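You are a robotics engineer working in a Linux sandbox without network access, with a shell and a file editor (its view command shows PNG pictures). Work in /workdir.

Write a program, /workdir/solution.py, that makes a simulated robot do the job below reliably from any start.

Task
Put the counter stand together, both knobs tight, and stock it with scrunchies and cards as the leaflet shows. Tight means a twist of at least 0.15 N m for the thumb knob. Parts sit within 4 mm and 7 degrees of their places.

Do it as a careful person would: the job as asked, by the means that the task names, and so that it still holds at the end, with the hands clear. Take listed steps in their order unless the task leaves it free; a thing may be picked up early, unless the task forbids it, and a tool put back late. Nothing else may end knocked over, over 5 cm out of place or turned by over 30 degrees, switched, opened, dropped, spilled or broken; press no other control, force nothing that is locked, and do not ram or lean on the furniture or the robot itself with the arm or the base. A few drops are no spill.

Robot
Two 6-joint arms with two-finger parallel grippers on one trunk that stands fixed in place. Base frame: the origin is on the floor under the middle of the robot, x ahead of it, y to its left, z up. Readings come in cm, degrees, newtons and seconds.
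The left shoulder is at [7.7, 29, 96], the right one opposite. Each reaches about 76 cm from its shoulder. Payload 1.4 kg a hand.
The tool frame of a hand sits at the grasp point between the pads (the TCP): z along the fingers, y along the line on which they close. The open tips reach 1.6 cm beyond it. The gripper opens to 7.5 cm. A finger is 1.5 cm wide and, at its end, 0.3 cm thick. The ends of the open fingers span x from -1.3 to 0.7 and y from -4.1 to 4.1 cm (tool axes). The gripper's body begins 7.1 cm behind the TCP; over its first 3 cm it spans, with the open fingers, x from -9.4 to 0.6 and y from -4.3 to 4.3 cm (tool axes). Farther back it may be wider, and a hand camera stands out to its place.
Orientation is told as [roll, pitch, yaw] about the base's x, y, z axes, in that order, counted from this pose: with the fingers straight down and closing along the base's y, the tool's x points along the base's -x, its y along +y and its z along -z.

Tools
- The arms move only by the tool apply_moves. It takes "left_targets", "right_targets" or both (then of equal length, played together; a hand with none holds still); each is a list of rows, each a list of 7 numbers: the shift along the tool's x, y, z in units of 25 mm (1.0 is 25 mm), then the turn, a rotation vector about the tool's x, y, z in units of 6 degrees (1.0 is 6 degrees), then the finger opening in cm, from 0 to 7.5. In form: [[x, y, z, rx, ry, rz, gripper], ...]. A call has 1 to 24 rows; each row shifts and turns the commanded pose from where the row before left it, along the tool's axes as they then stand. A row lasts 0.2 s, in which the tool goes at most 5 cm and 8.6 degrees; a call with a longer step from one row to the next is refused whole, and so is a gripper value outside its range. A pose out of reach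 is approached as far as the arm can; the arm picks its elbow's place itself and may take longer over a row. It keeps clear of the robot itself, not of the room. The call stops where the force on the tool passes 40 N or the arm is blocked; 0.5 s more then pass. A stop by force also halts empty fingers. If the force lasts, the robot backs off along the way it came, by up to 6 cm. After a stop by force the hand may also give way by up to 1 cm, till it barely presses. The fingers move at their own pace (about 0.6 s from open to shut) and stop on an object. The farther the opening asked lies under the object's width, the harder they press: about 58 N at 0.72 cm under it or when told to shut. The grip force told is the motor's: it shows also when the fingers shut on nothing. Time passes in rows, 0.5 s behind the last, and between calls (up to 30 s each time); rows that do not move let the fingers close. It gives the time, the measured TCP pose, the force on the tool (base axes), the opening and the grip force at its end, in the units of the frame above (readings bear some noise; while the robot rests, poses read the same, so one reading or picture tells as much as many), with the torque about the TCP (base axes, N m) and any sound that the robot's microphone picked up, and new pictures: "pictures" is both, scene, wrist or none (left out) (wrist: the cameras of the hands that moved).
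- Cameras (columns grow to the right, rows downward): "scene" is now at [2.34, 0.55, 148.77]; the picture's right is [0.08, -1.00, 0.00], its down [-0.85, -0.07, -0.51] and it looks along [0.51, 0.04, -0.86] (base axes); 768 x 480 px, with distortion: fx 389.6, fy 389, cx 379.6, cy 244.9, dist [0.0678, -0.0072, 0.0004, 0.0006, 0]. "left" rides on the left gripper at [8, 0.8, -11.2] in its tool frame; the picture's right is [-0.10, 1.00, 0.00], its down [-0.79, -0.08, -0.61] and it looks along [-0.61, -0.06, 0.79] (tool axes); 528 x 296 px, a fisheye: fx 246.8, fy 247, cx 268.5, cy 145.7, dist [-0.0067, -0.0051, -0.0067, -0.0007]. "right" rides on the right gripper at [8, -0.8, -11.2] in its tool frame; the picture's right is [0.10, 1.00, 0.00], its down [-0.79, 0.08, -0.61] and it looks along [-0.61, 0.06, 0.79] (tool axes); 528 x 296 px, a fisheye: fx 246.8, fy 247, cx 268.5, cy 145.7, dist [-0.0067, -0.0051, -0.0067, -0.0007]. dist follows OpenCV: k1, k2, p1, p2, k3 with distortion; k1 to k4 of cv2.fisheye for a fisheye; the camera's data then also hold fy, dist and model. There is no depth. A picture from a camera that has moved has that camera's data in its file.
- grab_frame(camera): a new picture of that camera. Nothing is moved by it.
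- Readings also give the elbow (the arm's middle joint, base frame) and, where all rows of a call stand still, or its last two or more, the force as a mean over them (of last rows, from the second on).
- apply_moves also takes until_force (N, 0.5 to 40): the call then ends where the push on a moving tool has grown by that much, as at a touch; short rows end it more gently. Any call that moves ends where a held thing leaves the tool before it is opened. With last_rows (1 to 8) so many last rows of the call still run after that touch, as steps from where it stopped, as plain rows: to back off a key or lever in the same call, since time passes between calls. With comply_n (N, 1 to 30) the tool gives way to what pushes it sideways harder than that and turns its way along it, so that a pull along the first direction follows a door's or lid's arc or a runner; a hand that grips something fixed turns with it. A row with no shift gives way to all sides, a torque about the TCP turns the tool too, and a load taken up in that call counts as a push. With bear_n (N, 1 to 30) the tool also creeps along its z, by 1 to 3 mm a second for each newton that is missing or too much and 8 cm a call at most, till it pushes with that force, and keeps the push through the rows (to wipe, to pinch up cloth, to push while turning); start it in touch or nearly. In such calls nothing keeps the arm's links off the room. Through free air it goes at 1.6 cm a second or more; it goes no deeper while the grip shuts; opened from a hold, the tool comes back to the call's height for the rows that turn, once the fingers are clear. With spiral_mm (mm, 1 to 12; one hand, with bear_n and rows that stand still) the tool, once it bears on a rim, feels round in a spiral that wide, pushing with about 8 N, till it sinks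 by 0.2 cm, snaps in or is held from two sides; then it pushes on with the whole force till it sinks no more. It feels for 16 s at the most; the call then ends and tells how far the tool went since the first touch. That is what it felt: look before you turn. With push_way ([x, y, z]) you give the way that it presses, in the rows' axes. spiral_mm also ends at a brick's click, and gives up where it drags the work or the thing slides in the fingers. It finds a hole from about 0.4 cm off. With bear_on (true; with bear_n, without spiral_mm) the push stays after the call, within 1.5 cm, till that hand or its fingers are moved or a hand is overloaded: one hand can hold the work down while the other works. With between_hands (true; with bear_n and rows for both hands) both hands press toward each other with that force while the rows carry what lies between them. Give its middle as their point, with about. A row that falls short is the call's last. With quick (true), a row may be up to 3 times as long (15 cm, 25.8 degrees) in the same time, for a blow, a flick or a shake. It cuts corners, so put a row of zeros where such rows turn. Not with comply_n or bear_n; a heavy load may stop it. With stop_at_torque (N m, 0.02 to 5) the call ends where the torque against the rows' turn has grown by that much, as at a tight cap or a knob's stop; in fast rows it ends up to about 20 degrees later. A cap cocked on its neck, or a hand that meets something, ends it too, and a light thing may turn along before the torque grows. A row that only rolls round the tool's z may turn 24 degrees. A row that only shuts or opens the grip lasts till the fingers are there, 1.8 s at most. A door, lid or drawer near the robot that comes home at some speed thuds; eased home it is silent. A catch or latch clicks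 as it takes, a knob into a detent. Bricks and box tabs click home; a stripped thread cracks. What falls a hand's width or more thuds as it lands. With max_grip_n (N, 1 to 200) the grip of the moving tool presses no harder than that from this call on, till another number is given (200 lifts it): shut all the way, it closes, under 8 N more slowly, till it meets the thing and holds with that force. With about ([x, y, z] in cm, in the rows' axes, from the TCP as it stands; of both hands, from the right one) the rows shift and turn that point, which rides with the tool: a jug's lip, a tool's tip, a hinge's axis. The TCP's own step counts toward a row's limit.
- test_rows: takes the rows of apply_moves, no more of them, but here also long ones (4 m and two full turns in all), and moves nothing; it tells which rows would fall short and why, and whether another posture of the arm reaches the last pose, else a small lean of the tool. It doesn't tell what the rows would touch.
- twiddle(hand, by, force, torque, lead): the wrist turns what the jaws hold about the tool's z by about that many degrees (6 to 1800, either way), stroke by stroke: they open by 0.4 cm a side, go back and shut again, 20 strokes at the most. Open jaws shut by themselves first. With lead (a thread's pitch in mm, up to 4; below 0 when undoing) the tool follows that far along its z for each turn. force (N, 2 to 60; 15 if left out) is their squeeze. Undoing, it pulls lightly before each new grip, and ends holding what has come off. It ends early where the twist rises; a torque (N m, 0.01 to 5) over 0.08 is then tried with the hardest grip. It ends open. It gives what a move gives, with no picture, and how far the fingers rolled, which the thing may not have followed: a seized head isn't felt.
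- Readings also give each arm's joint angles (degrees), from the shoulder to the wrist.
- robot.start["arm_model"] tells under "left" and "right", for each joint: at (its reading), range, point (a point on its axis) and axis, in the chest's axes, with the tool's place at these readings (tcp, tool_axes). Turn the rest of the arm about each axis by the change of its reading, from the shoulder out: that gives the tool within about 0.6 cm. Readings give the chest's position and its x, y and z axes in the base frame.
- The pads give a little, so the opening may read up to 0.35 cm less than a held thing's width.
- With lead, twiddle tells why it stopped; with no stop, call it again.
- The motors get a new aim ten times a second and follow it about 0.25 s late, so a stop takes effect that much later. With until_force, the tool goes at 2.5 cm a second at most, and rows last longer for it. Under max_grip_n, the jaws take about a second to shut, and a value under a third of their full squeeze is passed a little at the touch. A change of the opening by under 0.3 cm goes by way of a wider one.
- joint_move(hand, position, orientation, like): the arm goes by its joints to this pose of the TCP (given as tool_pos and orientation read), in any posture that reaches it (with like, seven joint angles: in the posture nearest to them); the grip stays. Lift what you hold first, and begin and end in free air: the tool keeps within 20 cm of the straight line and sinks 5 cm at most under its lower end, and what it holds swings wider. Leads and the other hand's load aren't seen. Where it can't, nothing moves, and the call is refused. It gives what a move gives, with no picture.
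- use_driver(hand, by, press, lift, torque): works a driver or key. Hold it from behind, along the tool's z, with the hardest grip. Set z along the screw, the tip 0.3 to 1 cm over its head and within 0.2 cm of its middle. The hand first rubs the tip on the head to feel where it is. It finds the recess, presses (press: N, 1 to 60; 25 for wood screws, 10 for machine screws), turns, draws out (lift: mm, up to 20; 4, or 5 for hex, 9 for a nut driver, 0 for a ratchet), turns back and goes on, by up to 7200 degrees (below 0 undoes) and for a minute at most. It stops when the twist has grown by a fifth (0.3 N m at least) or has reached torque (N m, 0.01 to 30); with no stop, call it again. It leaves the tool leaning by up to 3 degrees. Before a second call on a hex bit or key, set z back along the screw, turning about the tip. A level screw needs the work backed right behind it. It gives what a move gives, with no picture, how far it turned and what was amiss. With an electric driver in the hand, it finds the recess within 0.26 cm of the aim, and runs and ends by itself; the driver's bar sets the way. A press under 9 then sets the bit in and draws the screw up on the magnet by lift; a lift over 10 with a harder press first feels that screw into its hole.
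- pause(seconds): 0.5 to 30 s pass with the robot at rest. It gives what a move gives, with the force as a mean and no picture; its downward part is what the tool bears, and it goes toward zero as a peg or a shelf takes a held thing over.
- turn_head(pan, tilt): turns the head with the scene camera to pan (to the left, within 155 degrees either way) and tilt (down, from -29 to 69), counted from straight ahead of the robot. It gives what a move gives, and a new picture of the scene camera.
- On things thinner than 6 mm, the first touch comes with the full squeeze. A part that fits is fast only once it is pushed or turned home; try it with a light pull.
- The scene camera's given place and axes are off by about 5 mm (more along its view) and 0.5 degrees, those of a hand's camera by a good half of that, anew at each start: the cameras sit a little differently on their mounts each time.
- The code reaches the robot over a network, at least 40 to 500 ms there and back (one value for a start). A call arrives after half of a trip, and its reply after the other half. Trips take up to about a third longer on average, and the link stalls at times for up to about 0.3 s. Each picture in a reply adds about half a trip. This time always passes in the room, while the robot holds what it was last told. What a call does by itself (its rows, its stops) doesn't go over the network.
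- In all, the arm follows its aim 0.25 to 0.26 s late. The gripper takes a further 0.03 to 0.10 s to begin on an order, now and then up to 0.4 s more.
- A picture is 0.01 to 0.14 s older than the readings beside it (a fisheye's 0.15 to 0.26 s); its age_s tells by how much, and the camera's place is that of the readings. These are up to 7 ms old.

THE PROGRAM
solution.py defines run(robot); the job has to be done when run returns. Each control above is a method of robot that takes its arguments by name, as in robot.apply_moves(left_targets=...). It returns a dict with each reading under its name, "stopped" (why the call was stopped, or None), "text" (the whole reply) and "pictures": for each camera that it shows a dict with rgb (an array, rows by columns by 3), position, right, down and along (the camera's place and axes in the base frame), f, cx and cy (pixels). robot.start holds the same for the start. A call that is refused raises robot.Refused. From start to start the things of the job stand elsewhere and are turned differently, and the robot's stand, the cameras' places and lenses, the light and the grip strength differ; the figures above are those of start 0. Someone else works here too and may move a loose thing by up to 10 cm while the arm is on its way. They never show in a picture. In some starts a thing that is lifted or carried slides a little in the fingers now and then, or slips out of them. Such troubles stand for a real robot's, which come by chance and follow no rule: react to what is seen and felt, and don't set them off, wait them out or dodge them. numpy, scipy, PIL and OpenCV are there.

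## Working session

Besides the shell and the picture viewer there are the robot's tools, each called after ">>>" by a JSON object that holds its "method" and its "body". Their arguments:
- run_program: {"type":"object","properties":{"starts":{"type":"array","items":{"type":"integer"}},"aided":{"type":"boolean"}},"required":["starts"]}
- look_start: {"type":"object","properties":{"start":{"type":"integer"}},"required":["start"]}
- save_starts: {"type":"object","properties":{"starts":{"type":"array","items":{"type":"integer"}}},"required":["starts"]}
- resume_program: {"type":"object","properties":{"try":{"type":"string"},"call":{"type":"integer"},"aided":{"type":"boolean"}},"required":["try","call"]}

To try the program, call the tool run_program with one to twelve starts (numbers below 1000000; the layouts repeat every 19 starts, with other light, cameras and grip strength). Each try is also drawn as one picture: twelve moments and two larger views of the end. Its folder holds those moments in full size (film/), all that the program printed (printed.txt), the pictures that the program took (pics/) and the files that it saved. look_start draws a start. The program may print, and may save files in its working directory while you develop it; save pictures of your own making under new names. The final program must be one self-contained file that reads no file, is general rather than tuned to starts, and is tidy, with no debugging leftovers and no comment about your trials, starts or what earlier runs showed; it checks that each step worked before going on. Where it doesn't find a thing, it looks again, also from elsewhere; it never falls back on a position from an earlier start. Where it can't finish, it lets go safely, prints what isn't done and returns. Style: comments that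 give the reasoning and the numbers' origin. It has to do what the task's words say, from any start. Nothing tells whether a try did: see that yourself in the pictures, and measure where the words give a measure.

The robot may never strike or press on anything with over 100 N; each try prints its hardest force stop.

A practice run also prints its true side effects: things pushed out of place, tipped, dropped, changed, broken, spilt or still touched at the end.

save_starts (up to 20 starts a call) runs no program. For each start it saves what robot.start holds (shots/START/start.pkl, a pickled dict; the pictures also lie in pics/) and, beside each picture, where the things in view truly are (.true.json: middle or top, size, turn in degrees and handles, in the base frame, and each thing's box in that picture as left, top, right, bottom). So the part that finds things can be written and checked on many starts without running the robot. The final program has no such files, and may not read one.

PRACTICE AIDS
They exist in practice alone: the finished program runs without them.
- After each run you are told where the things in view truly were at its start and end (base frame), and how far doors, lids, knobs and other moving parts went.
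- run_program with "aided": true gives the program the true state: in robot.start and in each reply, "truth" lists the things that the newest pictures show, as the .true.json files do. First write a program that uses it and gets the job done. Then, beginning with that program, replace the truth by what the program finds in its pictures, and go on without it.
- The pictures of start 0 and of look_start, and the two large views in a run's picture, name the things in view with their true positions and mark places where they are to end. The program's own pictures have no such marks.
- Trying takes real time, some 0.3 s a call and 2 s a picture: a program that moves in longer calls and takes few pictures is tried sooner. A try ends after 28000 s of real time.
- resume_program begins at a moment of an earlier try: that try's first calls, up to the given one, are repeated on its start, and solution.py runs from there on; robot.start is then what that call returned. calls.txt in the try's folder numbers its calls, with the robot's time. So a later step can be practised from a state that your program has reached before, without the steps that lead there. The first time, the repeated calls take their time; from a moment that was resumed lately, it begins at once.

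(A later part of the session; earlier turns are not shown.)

```bash
cd /workdir/dev && cat p30_parts.py p40_world.py p60_rig.py
```

```text
# ---------------------------------------------------------------- the kit
# Sizes are measured on pictures of the parts. A part's origin is the middle of its
# underside as it stands in the finished stand, x to the back, y to the left, z up.

TABLE = 74.0
PLINTH_TOP, SOCKET_DEPTH = 2.6, 1.8
UPRIGHT_LENGTH, STUD_TIP, POST_LENGTH = 14.8, 17.2, 8.8
STUD = STUD_TIP - UPRIGHT_LENGTH
RAIL_TOP, RIDGE_TOP, SLOT_FLOOR = 1.6, 2.7, 1.7
HOOK_TIP, HOOK_HEIGHT = -6.6, 0.8
CARD_HEIGHT, CARD_HOLE, CARD_PLAY = 8.5, 6.45, 0.3  # the play is the hole's radius less the hook's
SQUARE_SOCKET, ROUND_SOCKET = (2.8, 11.5), (-1.8, 17.6)  # those on the left; the right ones mirror them
RAIL_SEAT = shift(SQUARE_SOCKET[0], 0, PLINTH_TOP - SOCKET_DEPTH + UPRIGHT_LENGTH)

# From the leaflet: which hook takes which card, and the scrunchies on the left (1) and
# the right (-1) post from the bottom up.
HOOKS = {"red": 7.8, "orange": 2.6, "green": -2.6, "blue": -7.8}
STACKS = {1: ("purple", "pink", "white"), -1: ("teal", "yellow", "white")}

# The rack that the cards come in; they lean back 3 degrees in their slots.
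CARD_SLOTS = [shift(x, y, 0.6) @ turn(EY, 3) for x in (-7.75, -1.15) for y in (-4.2, 4.2)]
HEADER_SLOT = shift(7.55, 0, 0.6) @ turn(EY, 3)


def rectangle(xs, ys, z=0.0):
    return [(xs[0], ys[0], z), (xs[1], ys[0], z), (xs[1], ys[1], z), (xs[0], ys[1], z)]


def plinth_shape(colour):
    shape = box(colour, (-5.5, 5.5), (-21, 21), (0, PLINTH_TOP))
    for side in (-1, 1):
        shape += mark("dark", ring(1.15, PLINTH_TOP, 4) + (SQUARE_SOCKET[0], side * SQUARE_SOCKET[1], 0))
        shape += mark("dark", ring(0.81, PLINTH_TOP) + (ROUND_SOCKET[0], side * ROUND_SOCKET[1], 0))
    return shape


def upright_shape(colour):
    return (box(colour, (-0.77, 0.77), (-0.77, 0.77), (0, UPRIGHT_LENGTH))
            + turned("any", (0.28, UPRIGHT_LENGTH), (0.28, STUD_TIP)))


def rail_shape(colour):
    shape = box(colour, (-1.19, 1.19), (-13.08, 13.08), (0, RAIL_TOP))
    shape += box(colour, (-0.6, 0.6), (-7.3, 7.3), (1, RIDGE_TOP))
    for side in (-1, 1):
        shape += mark("dark", ring(0.35, RAIL_TOP, 12) + (0, side * SQUARE_SOCKET[1], 0))
    for label, y in HOOKS.items():
        shape += mark(label, rectangle((-1.25, -0.78), (y - 1.39, y + 1.39), RAIL_TOP))
        shape += box(None, (HOOK_TIP, -1.2), (y - 0.2, y + 0.2), (HOOK_HEIGHT - 0.2, HOOK_HEIGHT + 0.2))
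    return shape


def knob_shape(colour):
    return turned(colour, (1.23, 0.6), (1.23, 1.75), (1.12, 1.9)) + turned(colour, (0.6, 0), (0.6, 0.7))


def card_shape(colour):
    print_on = shift(x=-0.1) @ turn(EY, -90)  # x of this frame runs up the card's front
    face = mark("any", ring(0.5) + (CARD_HOLE, 0, 0)) + mark("any", rectangle((0.3, 5.5), (-1.95, 1.95)))
    return box(colour, (-0.1, 0.1), (-2.2, 2.2), (0, CARD_HEIGHT)) + face.placed(print_on)


def rest(tip_over=0, lift=0.0):
    """A way to lie on the table: tipped over backwards by so many degrees."""
    return shift(z=lift) @ turn(EY, tip_over)


# For each kind: its shape from its colour, and its ways to lie.
KINDS = {
    "plinth": (plinth_shape, [rest()]),
    "rack": (lambda colour: box(colour, (-10.38, 10.38), (-7.95, 7.95), (0, 1.8)), [rest()]),
    "rail": (rail_shape, [rest()]),
    "upright": (upright_shape, [rest(90, 0.8)]),
    "post": (lambda colour: turned(colour, (0.79, 0), (0.79, 8.25), (0.5, 8.7)), [rest(), rest(90, 0.8)]),
    "scrunchie": (lambda colour: turned(colour, (2.2, 0), (2.7, 0.45), (2.7, 0.95), (2.2, 1.4)), [rest()]),
    "knob": (knob_shape, [rest(), rest(90, 1.2)]),
    "header": (lambda colour: box(colour, (-0.1, 0.1), (-7, 7), (0, 6)), [rest(90, 0.1)]),
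    "card": (card_shape, [rest(90, 0.2)]),
}


# ---------------------------------------------------------------- what is where
# One Kalman filter holds the poses of all things together with the errors of the arms
# and cameras. Every outline that is fitted in any picture improves them all, so the
# arms calibrate themselves, and two cameras on one part give its pose in depth too.

class Filter:
    def __init__(self):
        self.nodes = []
        self.doubt = np.zeros((240, 240))

    def enrol(self, node, doubt):
        """Gives a node six places in the state, and returns them."""
        slot = slice(6 * len(self.nodes), 6 * len(self.nodes) + 6)
        self.nodes.append((node, slot))
        self.doubt[slot, slot] = doubt
        return slot

    def observe(self, view, node, shape, cover, rough=0.0, jolt=0.0):
        """Fits the node's shape in the view and, if it is there, learns from that.

        `jolt` is the covariance of a move that the node may have made unnoticed.
        """
        view.at, guess = view.camera.at, node.at
        rates = node.rates() - twist_map(inv(view.at) @ guess) @ view.camera.rates()
        # Blur and shading shift a whole outline by some tenths of a millimetre.
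        size = norm(np.ptp(shape.corners(), axis=0))
        bias = 0.001 * norm(guess[:3, 3] - view.at[:3, 3]) + rough / 3
        doubt = rates @ self.doubt @ rates.T + jolt + spread(bias, 1.5 * bias / size / DEG)
        fit = Fit(view, shape, guess, doubt, cover, rough)
        away = twist_to(guess, fit.at)
        fit.surprise = away @ fit.stiffness @ away
        fit.good = fit.due > 5 and fit.match > 0.5 and fit.surprise < 30
        if fit.good:
            node.loosen(jolt)
            gain = self.doubt @ rates.T @ fit.stiffness
            self.doubt -= gain @ (doubt - fit.doubt) @ gain.T
            self.doubt = (self.doubt + self.doubt.T) / 2
            for each, slot in self.nodes:
                each.nudge(gain[slot] @ away)
            view.at = view.camera.at
        return fit


class Node:
    """A frame of uncertain pose `local` on a parent frame, or in the room."""

    def __init__(self, belief, parent, local, doubt):
        self.belief, self.parent, self.local = belief, parent, local
        self.slot = belief.enrol(self, doubt)

    @property
    def at(self):
        return self.parent.at @ self.local if self.parent else self.local

    def rates(self):
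        """The frame's twist for a unit change of each number of the state."""
        out = twist_map(self.local) @ self.parent.rates() if self.parent else np.zeros((6, len(self.belief.doubt)))
        out[:, self.slot] += np.eye(6)
        return out

    def nudge(self, twist):
        self.local = moved(self.local, twist)

    def loosen(self, doubt, keep=1.0):
        self.belief.doubt[self.slot] *= keep
        self.belief.doubt[:, self.slot] *= keep
        self.belief.doubt[self.slot, self.slot] += doubt

    def attach(self, parent, local, doubt):
        self.parent, self.local = parent, local
        self.loosen(doubt, keep=0.0)


class Numbers:
    """Six plain unknowns of the filter."""

    def __init__(self, belief, values, deviations):
        self.values = np.array(values, float)
        self.slot = belief.enrol(self, np.diag(np.square(deviations)))

    def nudge(self, change):
        self.values += change


def level_spread(at, cm, degrees, up=0.02, tilt=0.1):
    """Covariance for a pose that may slide and turn on a level surface."""
    axes = twist_map(pose(axes=at[:3, :3]))
    return axes @ spread((cm, cm, up), (tilt, tilt, degrees)) @ axes.T


class Thing(Node):
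    """A part. Its state is "lost", "loose" (on the table or in the rack), "held" or "home"."""

    def __init__(self, belief, kind, colour):
        super().__init__(belief, None, np.eye(4), spread(0, 0))
        self.kind, self.colour, self.state, self.fallen = kind, colour, "lost", False
        self.shape, self.rests = KINDS[kind][0](colour), KINDS[kind][1]
        self.middle = self.shape.solids[0][1].min(0) + np.ptp(self.shape.solids[0][1], axis=0) / 2
        self.rough = 0.2 if kind == "scrunchie" else 0.0
        self.round = kind in ("post", "scrunchie", "knob")
        skin = np.r_[self.shape.corners(), self.shape.pieces[:, 0]]
        self.skin = skin[np.unique(np.rint(skin / 1.5), axis=0, return_index=True)[1]]

    def __str__(self):
        return f"{self.colour} {self.kind}"

    @property
    def centre(self):
        return put(self.at, self.middle)

    def sliding(self, at, cm, degrees, up=0.02, tilt=0.1):
        """level_spread about the thing's middle; a round thing's spin does not matter."""
        back = twist_map(shift(*-self.middle))
        doubt = back @ level_spread(at, cm, degrees, up, tilt) @ back.T
        if self.round:
            doubt[5] = doubt[:, 5] = 0
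        return doubt + spread(0, 0)

    def jolt(self, cm, degrees):
        """Covariance of a move that the thing is free to make."""
        if self.state == "held":  # it slides and swings in the plane of the pads
            doubt = twist_map(self.local) @ spread((cm, 0.02, cm), (0.3, degrees, 0.3)) @ twist_map(self.local).T
        elif self.parent:
            doubt = spread(cm / 2, degrees)
        else:
            return self.sliding(self.at, cm, degrees)
        if self.round:
            doubt[5] = doubt[:, 5] = 0
        return doubt + spread(0, 0)


class Plan:
    """A view laid flat on the table, CELL cm to a cell, to search for things from scratch."""

    CELL = 0.4
    GRID = np.dstack(np.meshgrid(np.arange(12, 88, CELL), np.arange(-76, 86, CELL)))

    def __init__(self, view, cover, table):
        self.view, self.cover = view, cover
        self.on_table = table.gap(np.insert(self.GRID, 2, TABLE, 2).reshape(-1, 3)).reshape(self.GRID.shape[:2]) < -1.5
        self.unknown = view.hidden.copy()
        coarse = np.dstack(np.meshgrid(*(np.arange(0.5, n, 2) for n in view.hidden.shape[::-1])))
        eye = view.at[:3, 3]
        ground = view.on_level(coarse, TABLE + 0.3)
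        covered = np.zeros(coarse.shape[:2], np.uint8)
        rays = unit(ground - eye)
        for planes, corners in cover.solids:
            towards = unit(corners.mean(0) - eye)
            near = rays @ towards >= (unit(corners - eye) @ towards).min()
            covered[near] |= Shape(solids=[(planes, corners)]).entry(eye, ground[near]) < 1
        self.unknown |= cv2.dilate(cv2.resize(covered, self.unknown.shape[::-1]), disc(1))
        self.levels = {}

    def flat(self, image, height):
        if height not in self.levels:
            self.levels[height] = self.view.project(np.insert(self.GRID, 2, TABLE + height, 2))
        # The top of a tall thing may show in front of a thing that is already known.
        unsure = np.maximum(0.35, 0.8 * image * (height > 3))
        return sample(np.where(self.unknown, unsure, image), self.levels[height])

    def candidates(self, thing, lying, count):
        """Poses at which the thing's footprint is of its colour and the rim round it is not."""
        corners = put(lying, thing.shape.solids[0][1])
        middle, top = put(lying, thing.middle) * (1, 1, 0), corners[:, 2].max()
        # What shows the colour at all heights of the thing is its footprint, free of parallax.
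        image = self.view.colour(thing.colour)
        if thing.kind in ("rack", "card"):
            image = (image + 1 - self.view.colour("table")) / 2
        heights = ((0.4, 0.6) if thing.kind in ("scrunchie", "knob") else (0.6, 1.0) if thing.colour == "white"
                   else (0.1, 0.5, 0.85))
        print_ = np.min([self.flat(image, round(top * part, 1)) for part in heights], 0)
        radius = int(norm((corners - middle)[:, :2]).max() / self.CELL) + 5
        yaws = [0] if thing.round and lying[2, 2] > 0.5 else range(-90, 90, 5)
        scores = []
        for yaw in yaws:
            outline = put(turn(EZ, yaw), corners - middle)[:, :2] / self.CELL + radius
            inner = np.zeros((2 * radius + 1,) * 2, np.float32)
            cv2.fillConvexPoly(inner, cv2.convexHull(np.rint(outline * 16).astype(np.int32)), 1, shift=4)
            rim = cv2.dilate(inner, disc(3)) - cv2.dilate(inner, disc(1))
            if thing.rough:  # a ring: its hole counts as rim
                cv2.circle(inner, (radius, radius), 3, 0, -1)
                cv2.circle(rim, (radius, radius), 2, 4, -1)
            inner = cv2.GaussianBlur(inner, (3, 3), 0) ** 4
            scores.append(cv2.filter2D(print_, -1, inner / inner.sum() - rim / rim.sum()))
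        best = np.max(scores, 0) * self.on_table
        for _ in range(count):
            cell = np.unravel_index(best.argmax(), best.shape)
            if best[cell] < 0.33:
                return
            yaw = yaws[np.argmax([score[cell] for score in scores])]
            for flip in (0,) if len(yaws) == 1 or thing.kind == "rack" else (0, 180):
                yield best[cell], shift(*self.GRID[cell], TABLE) @ turn(EZ, yaw + flip) @ shift(*-middle) @ lying
            best[norm(self.GRID - self.GRID[cell]) < max(3, radius * self.CELL / 2)] = 0

    def find(self, thing):
        """The best fit of the thing anywhere on the table, or None."""
        found = []
        for rank, lying in enumerate(thing.rests if thing.fallen else thing.rests[:1]):
            for score, guess in self.candidates(thing, lying, 3):
                fit = Fit(self.view, thing.shape, guess, thing.sliding(guess, 0.6, 2), self.cover, thing.rough)
                if fit.match > 0.5 and fit.due > 5:
                    found.append((score + fit.match + 0.3 * (end_evidence(self.view, thing, fit.at) - rank), fit))
        return max(found, key=lambda pair: pair[0])[1] if found else None


def end_evidence(view, thing, at):
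    """How much the marks that tell a thing's ends apart speak for this pose, from 0 to 1."""
    def look(image, points):
        return sample(image, view.project(put(at, points))[None])[0]

    if thing.kind == "upright":  # the stud is darker than what lies beside it
        light = look(view.light, [(0, y, z) for y in (0, -0.9, 0.9) for z in (15.9, 16.3, 16.7)])
        return np.clip((light[3:].mean() - light[:3].mean()) / 0.3, 0, 1)
    if thing.kind == "rail":
        return np.mean([look(view.colour(label), [(-1.1, y + dy, RAIL_TOP) for dy in (-0.6, 0, 0.6)]).max()
                        for label, y in HOOKS.items()])
    if thing.kind == "plinth":
        return look(view.colour("dark"), [(x, side * y, PLINTH_TOP) for x, y in (SQUARE_SOCKET, ROUND_SOCKET)
                                          for side in (-1, 1)]).mean()
    return 0.0


def largest_patch(mask):
    _, labels, stats, _ = cv2.connectedComponentsWithStats(mask.astype(np.uint8))
    return labels == 1 + stats[1:, 4].argmax() if len(stats) > 1 else labels > 0


def find_table(view):
    """The space over the table top, and the wall that runs close along its left edge."""
    green = cv2.morphologyEx((view.colour("table") > 0.7).astype(np.uint8), cv2.MORPH_OPEN, disc(2))
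    points = view.on_level(np.argwhere(largest_patch(green))[::3, ::-1], TABLE)
    bounds = {yaw: np.percentile(put(turn(EZ, -yaw), points), [0.2, 99.8], axis=0).T for yaw in range(-12, 13)}
    yaw = min(bounds, key=lambda yaw: np.ptp(bounds[yaw][0]))
    xs, ys = bounds[yaw][0] - (0, 4), bounds[yaw][1]  # the strip along the back wall is out of reach anyway
    return [box(None, *sides, (0, 200)).placed(turn(EZ, yaw)) for sides in ((xs, ys), ((-50, 150), (ys[1], 200)))]


def find_leaflet(view, table):
    """A solid round the leaflet: the widest pale patch on the table, leaning back from its foot."""
    plan = Plan(view, Shape(), table)
    pale = (view.light > view.table_light - 0.1) & (norm(view.chroma - np.float32((0.21, 0.06))) < 0.11)
    pale = cv2.morphologyEx((plan.flat(pale.astype(np.float32), 0) > 0.5).astype(np.uint8), cv2.MORPH_CLOSE, disc(2))
    points = plan.GRID[largest_patch(pale * plan.on_table)]
    foot = cv2.convexHull(points[points[:, 0] < points[:, 0].min() + 12].astype(np.float32))[:, 0]
    foot = cv2.approxPolyDP(foot, 0.5, True)[:, 0]
    # It is 28 cm high and leans back by more than 12 cm.
    return solid(None, [(x + back, y, TABLE + up) for x, y in foot for back, up in ((0, 0), (12, 28), (20, 0))])


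# ---------------------------------------------------------------- looking round

class Rig:
    """The robot, the things, and what is known of them."""

    def __init__(self, robot):
        self.robot, self.belief, self.arms = robot, Filter(), []
        self.left, self.right = self.arms = [Arm(self, side) for side in ("left", "right")]
        self.head = Node(self.belief, None, np.eye(4), spread(0, 0))
        kit = [("plinth", "wood"), ("rack", "wood"), ("header", "pink")] + [("card", colour) for colour in HOOKS]
        kit += [("rail", "white")] + [("upright", "white")] * 2
        kit += [("scrunchie", colour) for stack in STACKS.values() for colour in stack]
        kit += [("knob", "pink")] * 2 + [("post", "wood")] * 2
        self.things = [Thing(self.belief, *entry) for entry in kit]
        self.plinth, self.rack = self.things[:2]
        self.table, self.room = None, DECK

    def call(self, name, **arguments):
        reply = getattr(self.robot, name)(**arguments)
        for arm in self.arms:
            arm.note(reply)
        return reply

    def move(self, rows, **options):
        """Plays rows for one arm or both. Returns the last reply."""
        for first in range(0, max(map(len, rows.values())), 24):
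            reply = self.call("apply_moves", **{arm.side + "_targets": rows[arm][first:first + 24] for arm in rows},
                              **options)
            if reply["stopped"] or "out of reach" in reply["text"]:
                for arm in rows:
                    arm.lose_aim()
                break
        for arm in rows:
            if arm.load and (arm.width < 0.5 * arm.hold.width - 0.2 or "left the tool" in reply["text"]):
                raise self.lose(arm.load, "slipped out")
        return reply

    def picture(self, camera):
        return View(self.call("grab_frame", camera=camera)["pictures"][camera])

    def all(self, kind, state=None):
        return [thing for thing in self.things if thing.kind == kind and state in (None, thing.state)]

    def lose(self, thing, why):
        """Marks a thing as lost. Returns the trouble to raise."""
        thing.fallen, thing.state = thing.fallen or thing.state != "loose" or thing.kind == "post", "lost"
        thing.attach(None, thing.at, spread(0, 0))
        for arm in self.arms:
            arm.load = None if arm.load is thing else arm.load
        return Trouble(f"the {thing} {why}")

    def other(self, arm):
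        return self.right if arm is self.left else self.left

    def nearest(self, thing):
        return min(self.arms, key=lambda arm: norm(thing.centre - arm.linkage.base[:3, 3]))

    def solids(self, but=()):
        """Everything in the room except the arms."""
        return sum((thing.shape.bulk(thing.at) for thing in self.things if thing.state != "lost" and thing not in but),
                   self.room)

    def obstacles(self, arm, but=()):
        return self.solids([arm.load, *but]) + self.other(arm).body()

    def cover(self, thing):
        return self.solids([thing]) + self.left.body() + self.right.body()

    def view(self, arm=None):
        """A new picture from a hand's camera, or from the head's."""
        view = self.picture(arm.side if arm else "scene")
        if arm:  # the camera's told place is a newer reading of the tool
            arm.read(view.at @ inv(arm.bracket), arm.linkage.read, 0.01)
        view.camera = arm.camera if arm else self.head
        view.at = view.camera.at
        return view

    def observe(self, view, thing):
        """Fits a thing where it should be or, failing that, where a push or a slip would put it."""
        cover = self.cover(thing)
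        fit = self.belief.observe(view, thing, thing.shape, cover, thing.rough)
        if fit.due > 5 and not fit.good:
            fit = self.belief.observe(view, thing, thing.shape, cover, thing.rough, thing.jolt(0.7, 6))
        return fit

    def register(self, view, but=()):
        """Pins the camera down on the large things in the picture."""
        for thing in self.things:
            if thing.kind in ("plinth", "rack", "rail", "upright") and thing.state in ("loose", "home") and thing not in but:
                self.observe(view, thing)

    def turn_head(self, pan, tilt):
        view = View(self.call("turn_head", pan=pan, tilt=tilt)["pictures"]["scene"])
        self.head.attach(None, view.at, spread((0.5, 0.5, 0.7), 0.5))
        view.camera = self.head
        return view

    def park(self, arm):
        """Out to the side, where the arm hides nothing on the table."""
        target = shift(27, 46 * arm.sign, 102) @ tool_axes(-20 * arm.sign, 24)
        if norm(arm.at[:3, 3] - target[:3, 3]) > 3:
            arm.travel(target, right_of_way=False)

    def locate(self, view, thing):
        """Searches a whole picture for a lost thing."""
        cover = self.cover(thing)
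        if thing.kind in ("card", "header") and self.rack.state != "lost":
            for slot in CARD_SLOTS if thing.kind == "card" else [HEADER_SLOT]:
                top = [(0, y, 2 * thing.middle[2] - down) for y in (-1.6, -1, 1, 1.6) for down in (0.5, 1.5, 2.5)]
                if sample(view.colour(thing.colour), view.project(put(self.rack.at @ slot, top))[None]).mean() > 0.3:
                    thing.attach(self.rack, slot, spread((0.1, 0.1, 0.03), (0.3, 2, 0.5)))
                    thing.state = "loose"
                    self.observe(view, thing)
                    return
        fit = Plan(view, cover, self.table).find(thing)
        if fit:
            thing.attach(None, fit.at, thing.sliding(fit.at, 1.0, 2))
            if self.observe(view, thing).good:
                thing.state = "loose"

    def survey(self, view):
        """Checks in a picture from the head that each loose thing is still there; seeks the others."""
        if self.table is None:
            self.table, wall = find_table(view)
            self.room = DECK + wall + find_leaflet(view, self.table)
        for thing in self.things:
            if thing.state == "loose":
                fit = self.observe(view, thing)
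                if fit.due > 5 and not fit.good:
                    thing.state = "lost"
        for thing in self.things:
            if thing.state == "lost":
                self.locate(view, thing)

    def calibrate(self, arm):
        """Looks at the fingers and the plinth from postures that differ in every joint."""
        for yaw, tilt, roll, aside, opening in ((0, 15, 0, 8, 7.5), (-20, 40, -45, 6, 4), (-80, 10, 0, 2, 7.5),
                                                (-50, 35, 40, 6, 7.5)):
            for nearer in range(0, 30, 4):
                target = (pose(self.plinth.centre + (-8 - nearer, aside * arm.sign, 0))
                          @ tool_axes(yaw * arm.sign, tilt, roll * arm.sign) @ shift(9, 0, -18))
                joints = arm.joints_for(target[None])
                if arm.leeway(joints)[0] > 5 and arm.clearance(joints, self.obstacles(arm), WIDE)[0] > 3:
                    arm.travel(target, opening)
                    view = self.view(arm)
                    self.belief.observe(view, arm.tool, arm.fingers(), Shape())
                    # At first the camera may be 40 px off; only all things together cannot be mistaken.
                    everything = sum((thing.shape.placed(inv(self.plinth.at) @ thing.at)
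                                      for thing in self.things if thing.state == "loose"), Shape())
                    self.belief.observe(view, self.plinth, everything, arm.body(), 0.15)
                    self.register(view)
                    break

    def watch(self, worker, points):
        """Has the other hand look at some points, from near by and across the worker's own view."""
        arm, middle = self.other(worker), np.mean(points, 0)
        sight = unit((-0.4, 0, 0.92))  # in tool axes: just past the fingertips
        tools = np.array([pose(middle) @ tool_axes(yaw, tilt) @ pose(-arm.camera.local[:3, 3] - away * sight)
                          for yaw in range(-120, 121, 15) for tilt in (0, 15, 30, 42, 54)
                          for away in (20, 24, 29, 35, 43)] + [arm.at])
        joints = arm.joints_for(tools)
        eyes = (tools @ arm.camera.local)[:, :3, 3]
        across = norm(np.cross(unit(eyes - middle), unit(worker.camera.at[:3, 3] - middle)))
        cost = norm(eyes - middle) / (across + 0.3)
        cost[-1] *= 0.75  # staying put is preferred
        obstacles = self.obstacles(arm)
        for i in np.argsort(cost):
            rays = unit(put(inv(tools[i] @ arm.camera.local), points))
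            if arm.leeway(joints[i]) < 3 or rays[:, 2].min() < 0.75 or abs(rays[:, 1] + 0.25).max() > 0.22:
                continue
            if (arm.clearance(joints[i:i + 1], obstacles, WIDE)[0] > 2.5
                    and arm.apart(joints[i:i + 1])[0] > 7
                    and obstacles.entry(eyes[i], np.array(points)).min() > 0.93):
                if i < len(tools) - 1:
                    arm.travel(tools[i], WIDE, right_of_way=False)
                return [arm]
        return []
```

```bash
cd /workdir/dev && cat p10_geom.py p50_arm.py
```

```text
import itertools

import cv2
import numpy as np
from scipy.spatial import ConvexHull
from scipy.spatial.transform import Rotation

# ---------------------------------------------------------------- poses
# A pose is a 4 x 4 matrix, lengths are in cm. A "twist" is a small change of a
# pose in its own axes: three shifts, then a rotation vector in radians.

DEG = np.pi / 180
EX, EY, EZ = np.eye(3)


def pose(position=(0, 0, 0), axes=np.eye(3)):
    out = np.eye(4)
    out[:3, :3], out[:3, 3] = axes, position
    return out


def shift(x=0.0, y=0.0, z=0.0):
    return pose((x, y, z))


def rot(vector):
    return cv2.Rodrigues(np.array(vector, float))[0]


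def turn(axis, degrees):
    return pose(axes=rot(np.asarray(axis) * degrees * DEG))


def inv(at):
    return pose(-at[:3, :3].T @ at[:3, 3], at[:3, :3].T)


def moved(at, twist):
    return at @ pose(twist[:3], rot(twist[3:]))


def twist_to(start, end):
    step = inv(start) @ end
    return np.r_[step[:3, 3], Rotation.from_matrix(step[:3, :3]).as_rotvec()]


def twist_map(at):
    """Matrix that turns a twist of a frame into the twist of the pose `at` riding on it."""
    back = at[:3, :3].T
    return np.block([[back, back @ np.cross(at[:3, 3], np.eye(3))], [np.zeros((3, 3)), back]])


def put(at, points):
    return np.asarray(points, float) @ at[:3, :3].T + at[:3, 3]


def norm(vectors):
    return np.linalg.norm(vectors, axis=-1)


def unit(vectors):
    return np.asarray(vectors) / np.maximum(norm(vectors), 1e-9)[..., None]


def heading(vector):
    return np.arctan2(vector[1], vector[0]) / DEG


def wrap(degrees, period=360):
    return (degrees + period / 2) % period - period / 2


def angle(a, b):
    return np.arccos(np.clip(unit(a) @ unit(b), -1, 1)) / DEG


def spread(cm, degrees):
    """Covariance of a twist from its standard deviations (one or three of each)."""
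    return np.diag(np.r_[np.ones(3) * cm + 1e-3, (np.ones(3) * degrees + 1e-2) * DEG] ** 2)


# ---------------------------------------------------------------- the arms
# The chain of robot.start["arm_model"], brought to a posture with the upper arm upright
# and the rest level: each joint's place on the link before it, and its axis.
LINKS = (((0, 0, 0), 2), ((2, 0, 0), 1), ((0, 0, 26.4), 1), ((24.5, 0, 6), 1), ((7.4, 0, 0), 2), ((0, 0, 0), 0))
FLANGE = shift(16.63, 0, -4.4) @ turn(EY, 90)
LIMITS = np.array([[-120, -60, -66, -88, -88, -118], [120, 118, 76, 88, 88, 118]]) * DEG
MASSES = ((1, 1.3, (0, 0, 13)), (2, 1.0, (12, 0, 5)), (3, 0.45, (6, 0, 4)), (5, 1.1, (6, 0, -0.3)))  # link, kg, where
FRICTION = np.array([0.25, 0.72, 0.52, 0.42, 0.42, 0.37]) * DEG  # how far each joint trails its command
BACKLASH = np.array([0.16, 0.05, 0.01, 0.04, 0.05, 0.03]) * DEG  # and how far the link trails the reading
DROOP = np.array([0, -0.15, -0.15, 0, 0, 0]) * DEG  # makes up for the weight that the motors leave uncarried
STIFFNESS = np.array([80, 80, 80, 10, 10, 10])  # N m per radian
WIDE = 7.5

# One finger with its pad in the plane y = 0, fitted to its outline in the hand cameras.
WAIST = [(0.4, 0, -0.37), (0.4, 0.66, -0.37), (-2.07, 0, -0.37), (-2.07, 0.4, -0.37)]
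FINGER = [WAIST + [(0.4, 0, 1.55), (0.4, 0.3, 1.55), (-0.7, 0, 1.55), (-0.7, 0.1, 1.55)],
          WAIST + [(0.4, 0.3, -4.07), (0.4, 2.35, -4.07), (-4.55, 0.1, -4.07), (-4.55, 1.5, -4.07)]]
KNUCKLE = [(x, y, z) for x, z in ((0.6, -3.8), (-4.6, -3.8), (0.6, -7.2), (-9.4, -7.2), (-9.4, -5.8)) for y in (0, 2.9)]
FINGERS = {side: sum((solid("black", np.multiply(part, (1, side, 1))) for part in FINGER),
                     solid(None, np.multiply(KNUCKLE, (1, side, 1)))) for side in (-1, 1)}
PALM = (box(None, (-9.4, 0.8), (-4.6, 4.6), (-10, -5.9)) + box(None, (-7.6, -1.2), (-3.2, 3.2), (-20, -10))
        + box(None, (-1, 9.8), (-2, 2), (-13.3, -10.2)))
LIMBS = {1: box(None, (-4.5, 4.5), (-5, 5), (-11, 31)), 2: box(None, (-4, 28), (-4.5, 4.5), (0, 10)),
         3: box(None, (-3.5, 11), (-4.5, 4.5), (-3.5, 9))}
DECK = box(None, (-8, 17.2), (-44, 44), (79.5, 84.6)) + box(None, (-6, 6), (-7, 7), (84, 155))

# The same as balls (x, y, z, radius), to keep the moving arm clear of things.
FINGER_BALLS = np.array([(-0.15, 0.15, 1.15, 0.42), (-0.15, 0.3, 0.2, 0.55), (-1.1, 0.25, 0.1, 0.5),
                         (-0.4, 0.65, -1.4, 0.8), (-2.1, 0.55, -1.5, 0.7), (-0.7, 1.2, -3.4, 1.2),
                         (-3.1, 1.0, -3.5, 1.1)] + [(x, 1.4, -6, 1.4) for x in (-0.7, -3.2, -5.7, -8.1)])
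PALM_BALLS = np.array([(x, y, -8.3, 1.5) for x in (-0.7, -4.4, -8.1) for y in (-3, 0, 3)]
                      + [(-4.4, 0, -11.5, 3.2), (-4.4, 0, -16.6, 3.6), (8.3, -0.6, -11.7, 1.6),
                         (8.3, 0.6, -11.7, 1.6), (5, 0, -11.9, 1.3), (2, 0, -12, 1.3)])
LIMB_BALLS = {2: np.array([(0, 0, 0, 5.5), (8, 0, 6, 4), (16, 0, 6, 4), (24.5, 0, 6, 4.5)]),
              3: np.array([(7.4, 0, 5.5, 3.8), (3.5, 0, 3, 3.5)])}


class Trouble(Exception):
    """A step did not go as planned; whoever catches this looks again and starts it over."""


def tool_axes(yaw, tilt=0.0, roll=0.0):
    """Fingers down, then swung `tilt` away from the camera's side, which faces heading `yaw`."""
    return turn(EZ, yaw) @ turn(EY, 180 - tilt) @ turn(EZ, roll)


def between(start, end, count):
    """Poses along a straight line, without the first."""
    twist = twist_to(start, end)
    return np.array([moved(start, twist * (i + 1) / count) for i in range(count)])


class Linkage:
    """An arm's kinematics and their errors: each joint has an offset and sags under its load."""

    def __init__(self, belief, sign):
        self.belief, self.base = belief, shift(6, 30 * sign, 96)
        self.lean = self.base @ turn(EY, -0.9) @ inv(self.base)
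        self.offsets = Numbers(belief, np.array([0, 0.4, 0, 0.5, 0, 0]) * DEG,
                               np.array([0.75, 0.5, 0.9, 3.2, 1.7, 1.8]) * DEG)
        self.sag = Numbers(belief, np.array([0, 0.04, 0, 0.4, 0.75, 0]) * DEG,
                           np.array([0.01, 0.02, 0.12, 0.2, 0.2, 0.01]) * DEG)
        self.read, self.slack = np.zeros(6), np.zeros(6)

    def frames(self, joints):
        """Poses of the six links and the tool, for one posture or an array of them."""
        out, at = [], self.base
        for (offset, axis), value in zip(LINKS, np.moveaxis(joints, -1, 0)):
            step = np.tile(pose(offset), np.shape(value) + (1, 1))
            a, b = (axis + 1) % 3, (axis + 2) % 3
            step[..., a, a] = step[..., b, b] = np.cos(value)
            step[..., b, a], step[..., a, b] = np.sin(value), -np.sin(value)
            at = at @ step
            out.append(at)
        return out + [at @ FLANGE]

    def solve(self, tools):
        """Joint angles for tool poses, elbow up; NaN where out of reach."""
        wrist = inv(self.base) @ tools @ inv(FLANGE)
        x, y, z = np.moveaxis(wrist[..., :3, 3], -1, 0)
        swing = np.arctan2(y, x)
        cos, sin = np.cos(swing)[..., None], np.sin(swing)[..., None]
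        outward, sideways = cos * wrist[..., 0, :] + sin * wrist[..., 1, :], cos * wrist[..., 1, :] - sin * wrist[..., 0, :]
        pitch = np.arctan2(-wrist[..., 2, 0], outward[..., 0])
        out, up = np.hypot(x, y) - 2 - 7.4 * np.cos(pitch), z + 7.4 * np.sin(pitch)
        upper, fore, span = 26.4, np.hypot(24.5, 6), np.hypot(out, up)
        span = np.where((span > 8) & (span < upper + fore - 0.35), span, np.nan)
        shoulder = np.arctan2(out, up) - np.arccos((upper ** 2 + span ** 2 - fore ** 2) / (2 * upper * span))
        slope = np.arctan2(upper * np.cos(shoulder) - up, out - upper * np.sin(shoulder)) + np.arctan2(6, 24.5)
        return np.stack([swing, shoulder, slope - shoulder, pitch - slope, np.arcsin(np.clip(sideways[..., 0], -1, 1)),
                         np.arctan2(-sideways[..., 2], sideways[..., 1])], -1)

    def loads(self, joints):
        """Gravity's torque on each joint, N m."""
        frames = self.frames(joints)
        out = np.zeros(np.shape(joints))
        for link, mass, where in MASSES:
            place = frames[link] @ np.r_[where, 1]
            for j in range(1, link + 1):
                lever, axis = place - frames[j][..., 3], frames[j][..., LINKS[j][1]]
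                out[..., j] += 0.098 * mass * (lever[..., 0] * axis[..., 1] - lever[..., 1] * axis[..., 0])
        return out

    def error(self, joints):
        return self.offsets.values + self.sag.values * self.loads(joints)

    @property
    def at(self):
        return self.lean @ self.frames(self.read + self.error(self.read) + self.slack)[-1]

    def motion(self, joints):
        """The tool's twist for a unit turn of each joint."""
        frames = self.frames(joints)
        return np.transpose([twist_map(inv(frame) @ frames[-1])[:, 3 + axis] for frame, (_, axis) in zip(frames, LINKS)])

    def rates(self):
        motion = self.motion(self.read + self.error(self.read))
        out = np.zeros((6, len(self.belief.doubt)))
        out[:, self.offsets.slot], out[:, self.sag.slot] = motion, motion * self.loads(self.read)
        return out


class Arm:
    """Moves one hand. Poses are where the fingers truly are; joints are as the motors read them."""

    def __init__(self, rig, side):
        self.rig, self.side, self.sign = rig, side, 1 if side == "left" else -1
        self.linkage = Linkage(rig.belief, self.sign)
        self.mount = Node(rig.belief, self.linkage, np.eye(4), spread(0.4, 0.4))
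        self.tool = Node(rig.belief, self.mount, np.eye(4), self.PLAY)
        self.load, self.hold, self.way_out = None, None, None
        self.note(rig.robot.start)
        self.aim, self.opening = self.reading, WIDE
        self.goal, self.lead, self.trim = self.linkage.read, np.zeros(6), np.zeros(6)
        self.stale = np.inf
        self.bracket = inv(self.reading) @ View(rig.robot.start["pictures"][side]).at
        self.camera = Node(rig.belief, self.tool, self.bracket, spread(0.28, 0.28))

    PLAY = spread(0.07, 0.16)  # what the calibration leaves unexplained from posture to posture

    def note(self, reply):
        """Takes in the readings of a reply."""
        if self.side + "_tool_pos" in reply:
            self.width = reply[self.side + "_gripper_width"]
            self.force = np.array(reply[self.side + "_contact_force"])
            self.torque = np.array(reply[self.side + "_ft_torque"])
            axes = Rotation.from_euler("xyz", reply[self.side + "_orientation"], degrees=True).as_matrix()
            joints = np.delete(reply[self.side + "_joint angles"], 2) - np.array([0, 0, 90, 0, 90, 0])
            self.read(pose(reply[self.side + "_tool_pos"], axes) @ tool_axes(0),
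                      joints * [-self.sign, 1, 1, 1, self.sign, -self.sign] * DEG, 1.0)

    def read(self, reading, joints, trust):
        """Joint angles and the tool's pose are both told rounded; together they are finer."""
        scale = np.repeat([0.1, 1.0], 3)
        rates = scale[:, None] * self.linkage.motion(joints)
        miss = scale * twist_to(self.linkage.frames(joints)[-1], reading)
        joints = joints + np.linalg.solve(rates.T @ rates + trust * np.eye(6), rates.T @ miss)
        keep = np.exp(-abs(joints - self.linkage.read).sum() / (30 * DEG))
        self.reading, self.linkage.read = reading, joints
        self.tool.local = moved(np.eye(4), keep * twist_to(np.eye(4), self.tool.local))
        self.tool.loosen((1 - keep ** 2) * self.PLAY, keep)

    @property
    def at(self):
        return self.tool.at

    def joints_for(self, tools):
        joints = self.linkage.solve(inv(self.linkage.lean) @ tools @ inv(self.mount.local @ self.tool.local))
        return joints - self.linkage.error(joints)

    def leeway(self, joints):
        """Degrees to the nearest joint limit; negative if out of reach. Straightening the elbow gains little."""
        room = np.minimum((joints - LIMITS[0]) * (1, 1, 0.2, 1, 1, 1) - (0, 0, 0.6 * DEG, 0, 0, 0), LIMITS[1] - joints)
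        return np.nan_to_num(room.min(-1) / DEG, nan=-99)

    def fingers(self):
        return sum((FINGERS[side].placed(shift(y=side * self.width / 2)) for side in (-1, 1)), PALM)

    def body(self):
        frames = self.linkage.frames(self.linkage.read)
        return sum((limb.bulk(frames[link]) for link, limb in LIMBS.items()), self.fingers().bulk(self.at))

    def balls(self, joints, opening, load=None):
        """Middles, for each of some postures, and radii of the balls of hand and forearm and a load's points."""
        frames = self.linkage.lean @ self.linkage.frames(joints + self.linkage.error(joints))
        hand = [PALM_BALLS] + [(FINGER_BALLS + (0, opening / 2, 0, 0)) * (1, side, 1, 1) for side in (-1, 1)]
        if load is not None:
            hand.append(np.c_[load, np.zeros(len(load))])
        groups = [(frames[-1] @ self.mount.local, np.concatenate(hand))]
        groups += [(frames[link], balls) for link, balls in LIMB_BALLS.items()]
        return (np.concatenate([balls[:, :3] @ at[:, :3, :3].transpose(0, 2, 1) + at[:, None, :3, 3]
                                for at, balls in groups], 1), np.concatenate([balls[:, 3] for _, balls in groups]))

    def clearance(self, joints, obstacles, opening, load=None):
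        """The least gap to obstacles, the table and the arm's own base, for each of some postures."""
        points, radii = self.balls(joints, opening, load)
        points = points.reshape(-1, 3)
        gaps = np.minimum(obstacles.near(points, 8).gap(points), points[:, 2] - TABLE)
        gaps = np.minimum(gaps, np.maximum(norm(points[:, :2] - self.linkage.base[:2, 3]) - 8, points[:, 2] - 102))
        return (gaps.reshape(len(joints), -1) - radii).min(1)

    def apart(self, joints, others=None):
        """The least gap to the other arm, for each of some postures of this one or of both."""
        other = self.rig.other(self)
        mine, radii = self.balls(joints, WIDE, self.carried())
        its, its_radii = other.balls(other.linkage.read[None] if others is None else others, WIDE, other.carried())
        return (norm(mine[:, :, None] - its[:, None]) - radii[:, None] - its_radii).min((1, 2))

    def rows(self, aims):
        """Rows for apply_moves that lead through commanded poses."""
        rows = []
        for aim in aims:
            twist = twist_to(self.aim, aim)
            count = int(max(norm(twist[:3]) / 4.8, norm(twist[3:]) / (8.3 * DEG))) + 1
            for step in between(self.aim, aim, count):
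                twist, self.aim = twist_to(self.aim, step), step
                rows.append([*(twist[:3] / 2.5).round(5).tolist(), *(twist[3:] / (6 * DEG)).round(5).tolist(),
                             float(self.opening)])
        self.stale += len(rows)
        return rows

    def lose_aim(self):
        """The robot has moved its command itself; the reading is the best guess of it."""
        self.aim, self.stale = self.reading, np.inf
        self.goal, self.lead = self.linkage.read, np.zeros(6)

    def steps(self, commands):
        """Rows for commanded joint angles."""
        joints = self.linkage.read
        for command in commands:
            step = np.clip(joints, command - FRICTION, command + FRICTION) - joints
            joints, self.linkage.slack = joints + step, np.clip(self.linkage.slack - step, -BACKLASH, BACKLASH)
        return self.rows(self.linkage.frames(np.clip(commands, *LIMITS))[-1])

    def leading(self, postures):
        """Commands for postures, each joint led by the friction that holds it back."""
        commands = []
        for joints in postures:
            self.lead = np.clip(self.lead + 4 * (joints - self.goal), -FRICTION, FRICTION)
            self.goal = joints
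            commands.append(joints + self.lead + self.trim)
        return commands + commands[-1:]  # a still row lets the arm catch up

    def play(self, commands, **options):
        return self.rig.move({self: self.steps(commands)}, **options)

    def follow(self, postures, **options):
        return self.play(self.leading(postures), **options)

    def reach(self, tools):
        joints = self.joints_for(tools)
        if self.leeway(joints).min() < -1:
            raise Trouble(f"the {self.side} arm does not reach")
        return joints

    def line(self, target, step=1.0, **options):
        """Moves the tool straight to a pose, `step` cm a row."""
        twist = twist_to(self.at, target)
        count = int(max(norm(twist[:3]), norm(twist[3:]) / (4 * DEG)) / step) + 1
        return self.follow(self.reach(between(self.at, target, count)), **options)

    def home_in(self, target, back=EZ, within=0.1, about=np.zeros(3), tries=3):
        """Brings a point of the tool exactly to its place, coming from the side `back`.

        The joints stick and then jump by some millimetres, so nudging does not converge.
        The same short run-up, repeated with the last miss taken off, does.
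        """
        goal = self.reach(target)
        run_up = self.reach(pose(back) @ target) - goal
        way = np.where(run_up < 0, 1, -1)
        goal = goal + way * BACKLASH
        run_up = -way * (2 * FRICTION + np.maximum(abs(run_up), 0.35 * DEG))
        for _ in range(tries):
            self.goal, self.lead = goal, way * FRICTION
            self.play([goal + self.lead + self.trim + part * run_up for part in (1, 1, 0.55, 0.28, 0.1, 0, 0)])
            miss = put(target, about) - put(self.at, about)
            if norm(np.cross(miss, unit(back))).max() < within and norm(miss).max() < within + 0.15:
                return
            self.trim = np.clip(self.trim + 0.75 * (goal - self.linkage.read), -3.5 * FRICTION, 3.5 * FRICTION)

    def peck(self, target, about, depth, offsets=(0, 0.06, -0.06)):
        """Takes points of the tool straight down through their places. Tells whether they sank in.

        Only the three middle joints move in that, so a stroke strays in their plane alone.
        It is rehearsed to just above the place, and then made at a few offsets in that plane.
        """
        self.take_aim()
        self.home_in(shift(z=0.8) @ target, within=0.05, about=about, tries=5)
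        still, out, shifted = self.goal, np.array([np.cos(self.goal[0]), np.sin(self.goal[0]), 0]), target

        def stroke(offset, end):
            heights = np.r_[1.2, 1.2, np.arange(1.0, end - 0.01, -0.2)]
            postures = self.reach(np.array([pose(offset * out + height * EZ) @ shifted for height in heights]))
            self.follow(np.where([0, 1, 1, 1, 0, 0], postures, still))
            return np.reshape(put(self.at, about) - put(target, about), (-1, 3))

        for _ in range(3):
            miss = stroke(0, 0.2).mean(0) - 0.2 * EZ
            dbg('  rehearsed', miss, miss @ out, np.cross(out, miss)[2])
            shifted = pose(-0.7 * (miss @ out * out + miss[2] * EZ)) @ shifted
            if abs(miss @ out) < 0.05:
                break
        for offset in offsets:
            ends = stroke(offset, -depth)
            dbg('  pecked', offset, ends.ravel())
            if ends[:, 2].max() < -0.45 * depth:
                return True
        return False

    def press(self, tools, forces, about=np.zeros(3), led=False):
        """Goes through poses, a row each, pushing at a point of the tool with forces in N.

        The joints are springs, so a push is a command beyond the pose. Each joint is wound
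        up by its own share; a plain step downward would swing the soft wrist aside.
        """
        postures = self.reach(np.array(tools))
        wind = []
        for joints, tool, force in zip(postures, tools, np.broadcast_to(forces, (len(tools), 3))):
            torques = force @ (twist_map(pose(about, tool[:3, :3].T)) @ self.linkage.motion(joints))[:3] / 100
            wind.append(torques / STIFFNESS)
        if led:
            return self.play(np.add(self.leading(postures)[:-1], wind))
        self.goal, self.lead = postures[-1], np.zeros(6)
        return self.play(postures + DROOP + wind)

    def twist(self):
        """N m against a clockwise turn: the mean of what is told and of how far the last joint is wound up."""
        return (self.torque[2] + STIFFNESS[5] * (self.linkage.solve(self.aim) - self.linkage.read)[5]) / 2

    def grip(self, opening, **options):
        self.opening = opening
        return self.rig.move({self: self.rows([self.aim])}, **options)

    def take_aim(self):
        """Rows are steps from a command that is never told; a joint move sets it outright.

        The command also creeps by some tenths of a millimetre in a hundred rows.
        """
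        if self.stale > 100:
            angles = Rotation.from_matrix((self.reading @ inv(tool_axes(0)))[:3, :3]).as_euler("xyz", degrees=True)
            aim, goal = self.reading, self.linkage.read
            try:
                reply = self.rig.call("joint_move", hand=self.side, position=aim[:3, 3].tolist(), orientation=angles.tolist())
            except self.rig.robot.Refused:
                return
            self.aim, self.goal, self.lead, self.stale = aim, goal, np.zeros(6), np.inf if reply["stopped"] else 0

    def back_out(self):
        """After a step that broke off: lets go of a fixed thing, and leaves the way it came in."""
        if not self.load and self.opening == 0:
            self.grip(min(self.width + 1.2, WIDE))
        way, self.way_out = self.way_out, None
        for part in () if way is None else (1, 0.6, 0.3):
            if self.leeway(self.joints_for(pose(part * way) @ self.at)) > 0:
                return self.line(pose(part * way) @ self.at, 0.5)

    def carried(self):
        return put(self.load.local, self.load.skin) if self.load else None

    def route(self, goal, obstacles):
        """Corner postures of a free way: straight if possible, else arched, else by chance."""
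        start, load, opening = self.linkage.read, self.carried(), max(self.width, self.opening)
        ends = self.clearance(np.array([start, goal]), obstacles, opening, load) - 0.15
        tools = self.linkage.frames(np.array([start, goal]))[-1]

        def free(a, b, margin):
            joints = np.linspace(a, b, int(abs(b - a) @ (50, 50, 40, 25, 20, 12) / 2) + 2)
            # Near either end, as much room as there is at that end will do.
            need = np.min([ends[i] + abs(joints - end).sum(1) * 4 for i, end in enumerate((start, goal))], 0)
            return (self.clearance(joints, obstacles, opening, load) >= np.minimum(need, margin)).all()

        if free(start, goal, 1.8):
            return [goal]
        random = np.random.default_rng(1)
        trees = [[start]], [[goal]]
        for attempt in range(800):
            end, margin = attempt % 2, 1.8 - 0.4 * (attempt // 200)
            if attempt % 200 < 80:
                jog = random.normal(size=3) * (attempt % 200 // 8) * (0.6, 0.6, 0) + (0, 0, 3 + attempt % 8 * 2.5)
                corner, way = self.linkage.solve(pose(jog) @ tools[end]), trees[end][0]
            else:
                way = trees[end][random.integers(len(trees[end]))]
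                corner = way[-1] + random.normal(size=6) * 20 * DEG
            corner = np.clip(corner, LIMITS[0] + 3 * DEG, LIMITS[1] - 3 * DEG)
            if np.isnan(corner).any() or not free(way[-1], corner, margin):
                continue
            trees[end].append(way + [corner])
            for other in sorted(trees[1 - end], key=lambda other: len(other) + abs(other[-1] - corner).sum())[:3]:
                if free(corner, other[-1], margin):
                    corners = way + [corner] + other[::-1]
                    return (corners[::-1] if end else corners)[1:]
        raise Trouble(f"no free way for the {self.side} arm")

    def travel(self, target, opening=None, right_of_way=True):
        """Goes to a pose round whatever is in the way."""
        self.opening = self.opening if opening is None else opening
        goal, self.way_out = self.reach(target), None
        if right_of_way and self.apart(np.linspace(self.linkage.read, goal, 9)[1:]).min() < 4:
            self.rig.park(self.rig.other(self))
        self.take_aim()
        self.trim = 0.4 * self.trim + 0.6 * DROOP
        postures = [self.linkage.read]
        for corner in self.route(goal, self.rig.obstacles(self)):
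            fine = np.linspace(postures[-1], corner, 13)
            tools = self.linkage.frames(fine)[-1]
            steps = np.array([twist_to(a, b) for a, b in zip(tools, tools[1:])])
            rows = int(12 * max(norm(steps[:, :3]).max() / 4, norm(steps[:, 3:]).max() / (7.6 * DEG))) + 1
            postures += list(np.linspace(postures[-1], corner, rows + 1)[1:])
        # A half-length last row keeps the arm from overshooting.
        reply = self.follow(postures[1:-1] + [0.25 * postures[-2] + 0.75 * goal, goal])
        if reply["stopped"] or norm(self.at[:3, 3] - target[:3, 3]) > 2.5:
            raise Trouble(f"the {self.side} arm stopped on its way: {reply['stopped']}")
```

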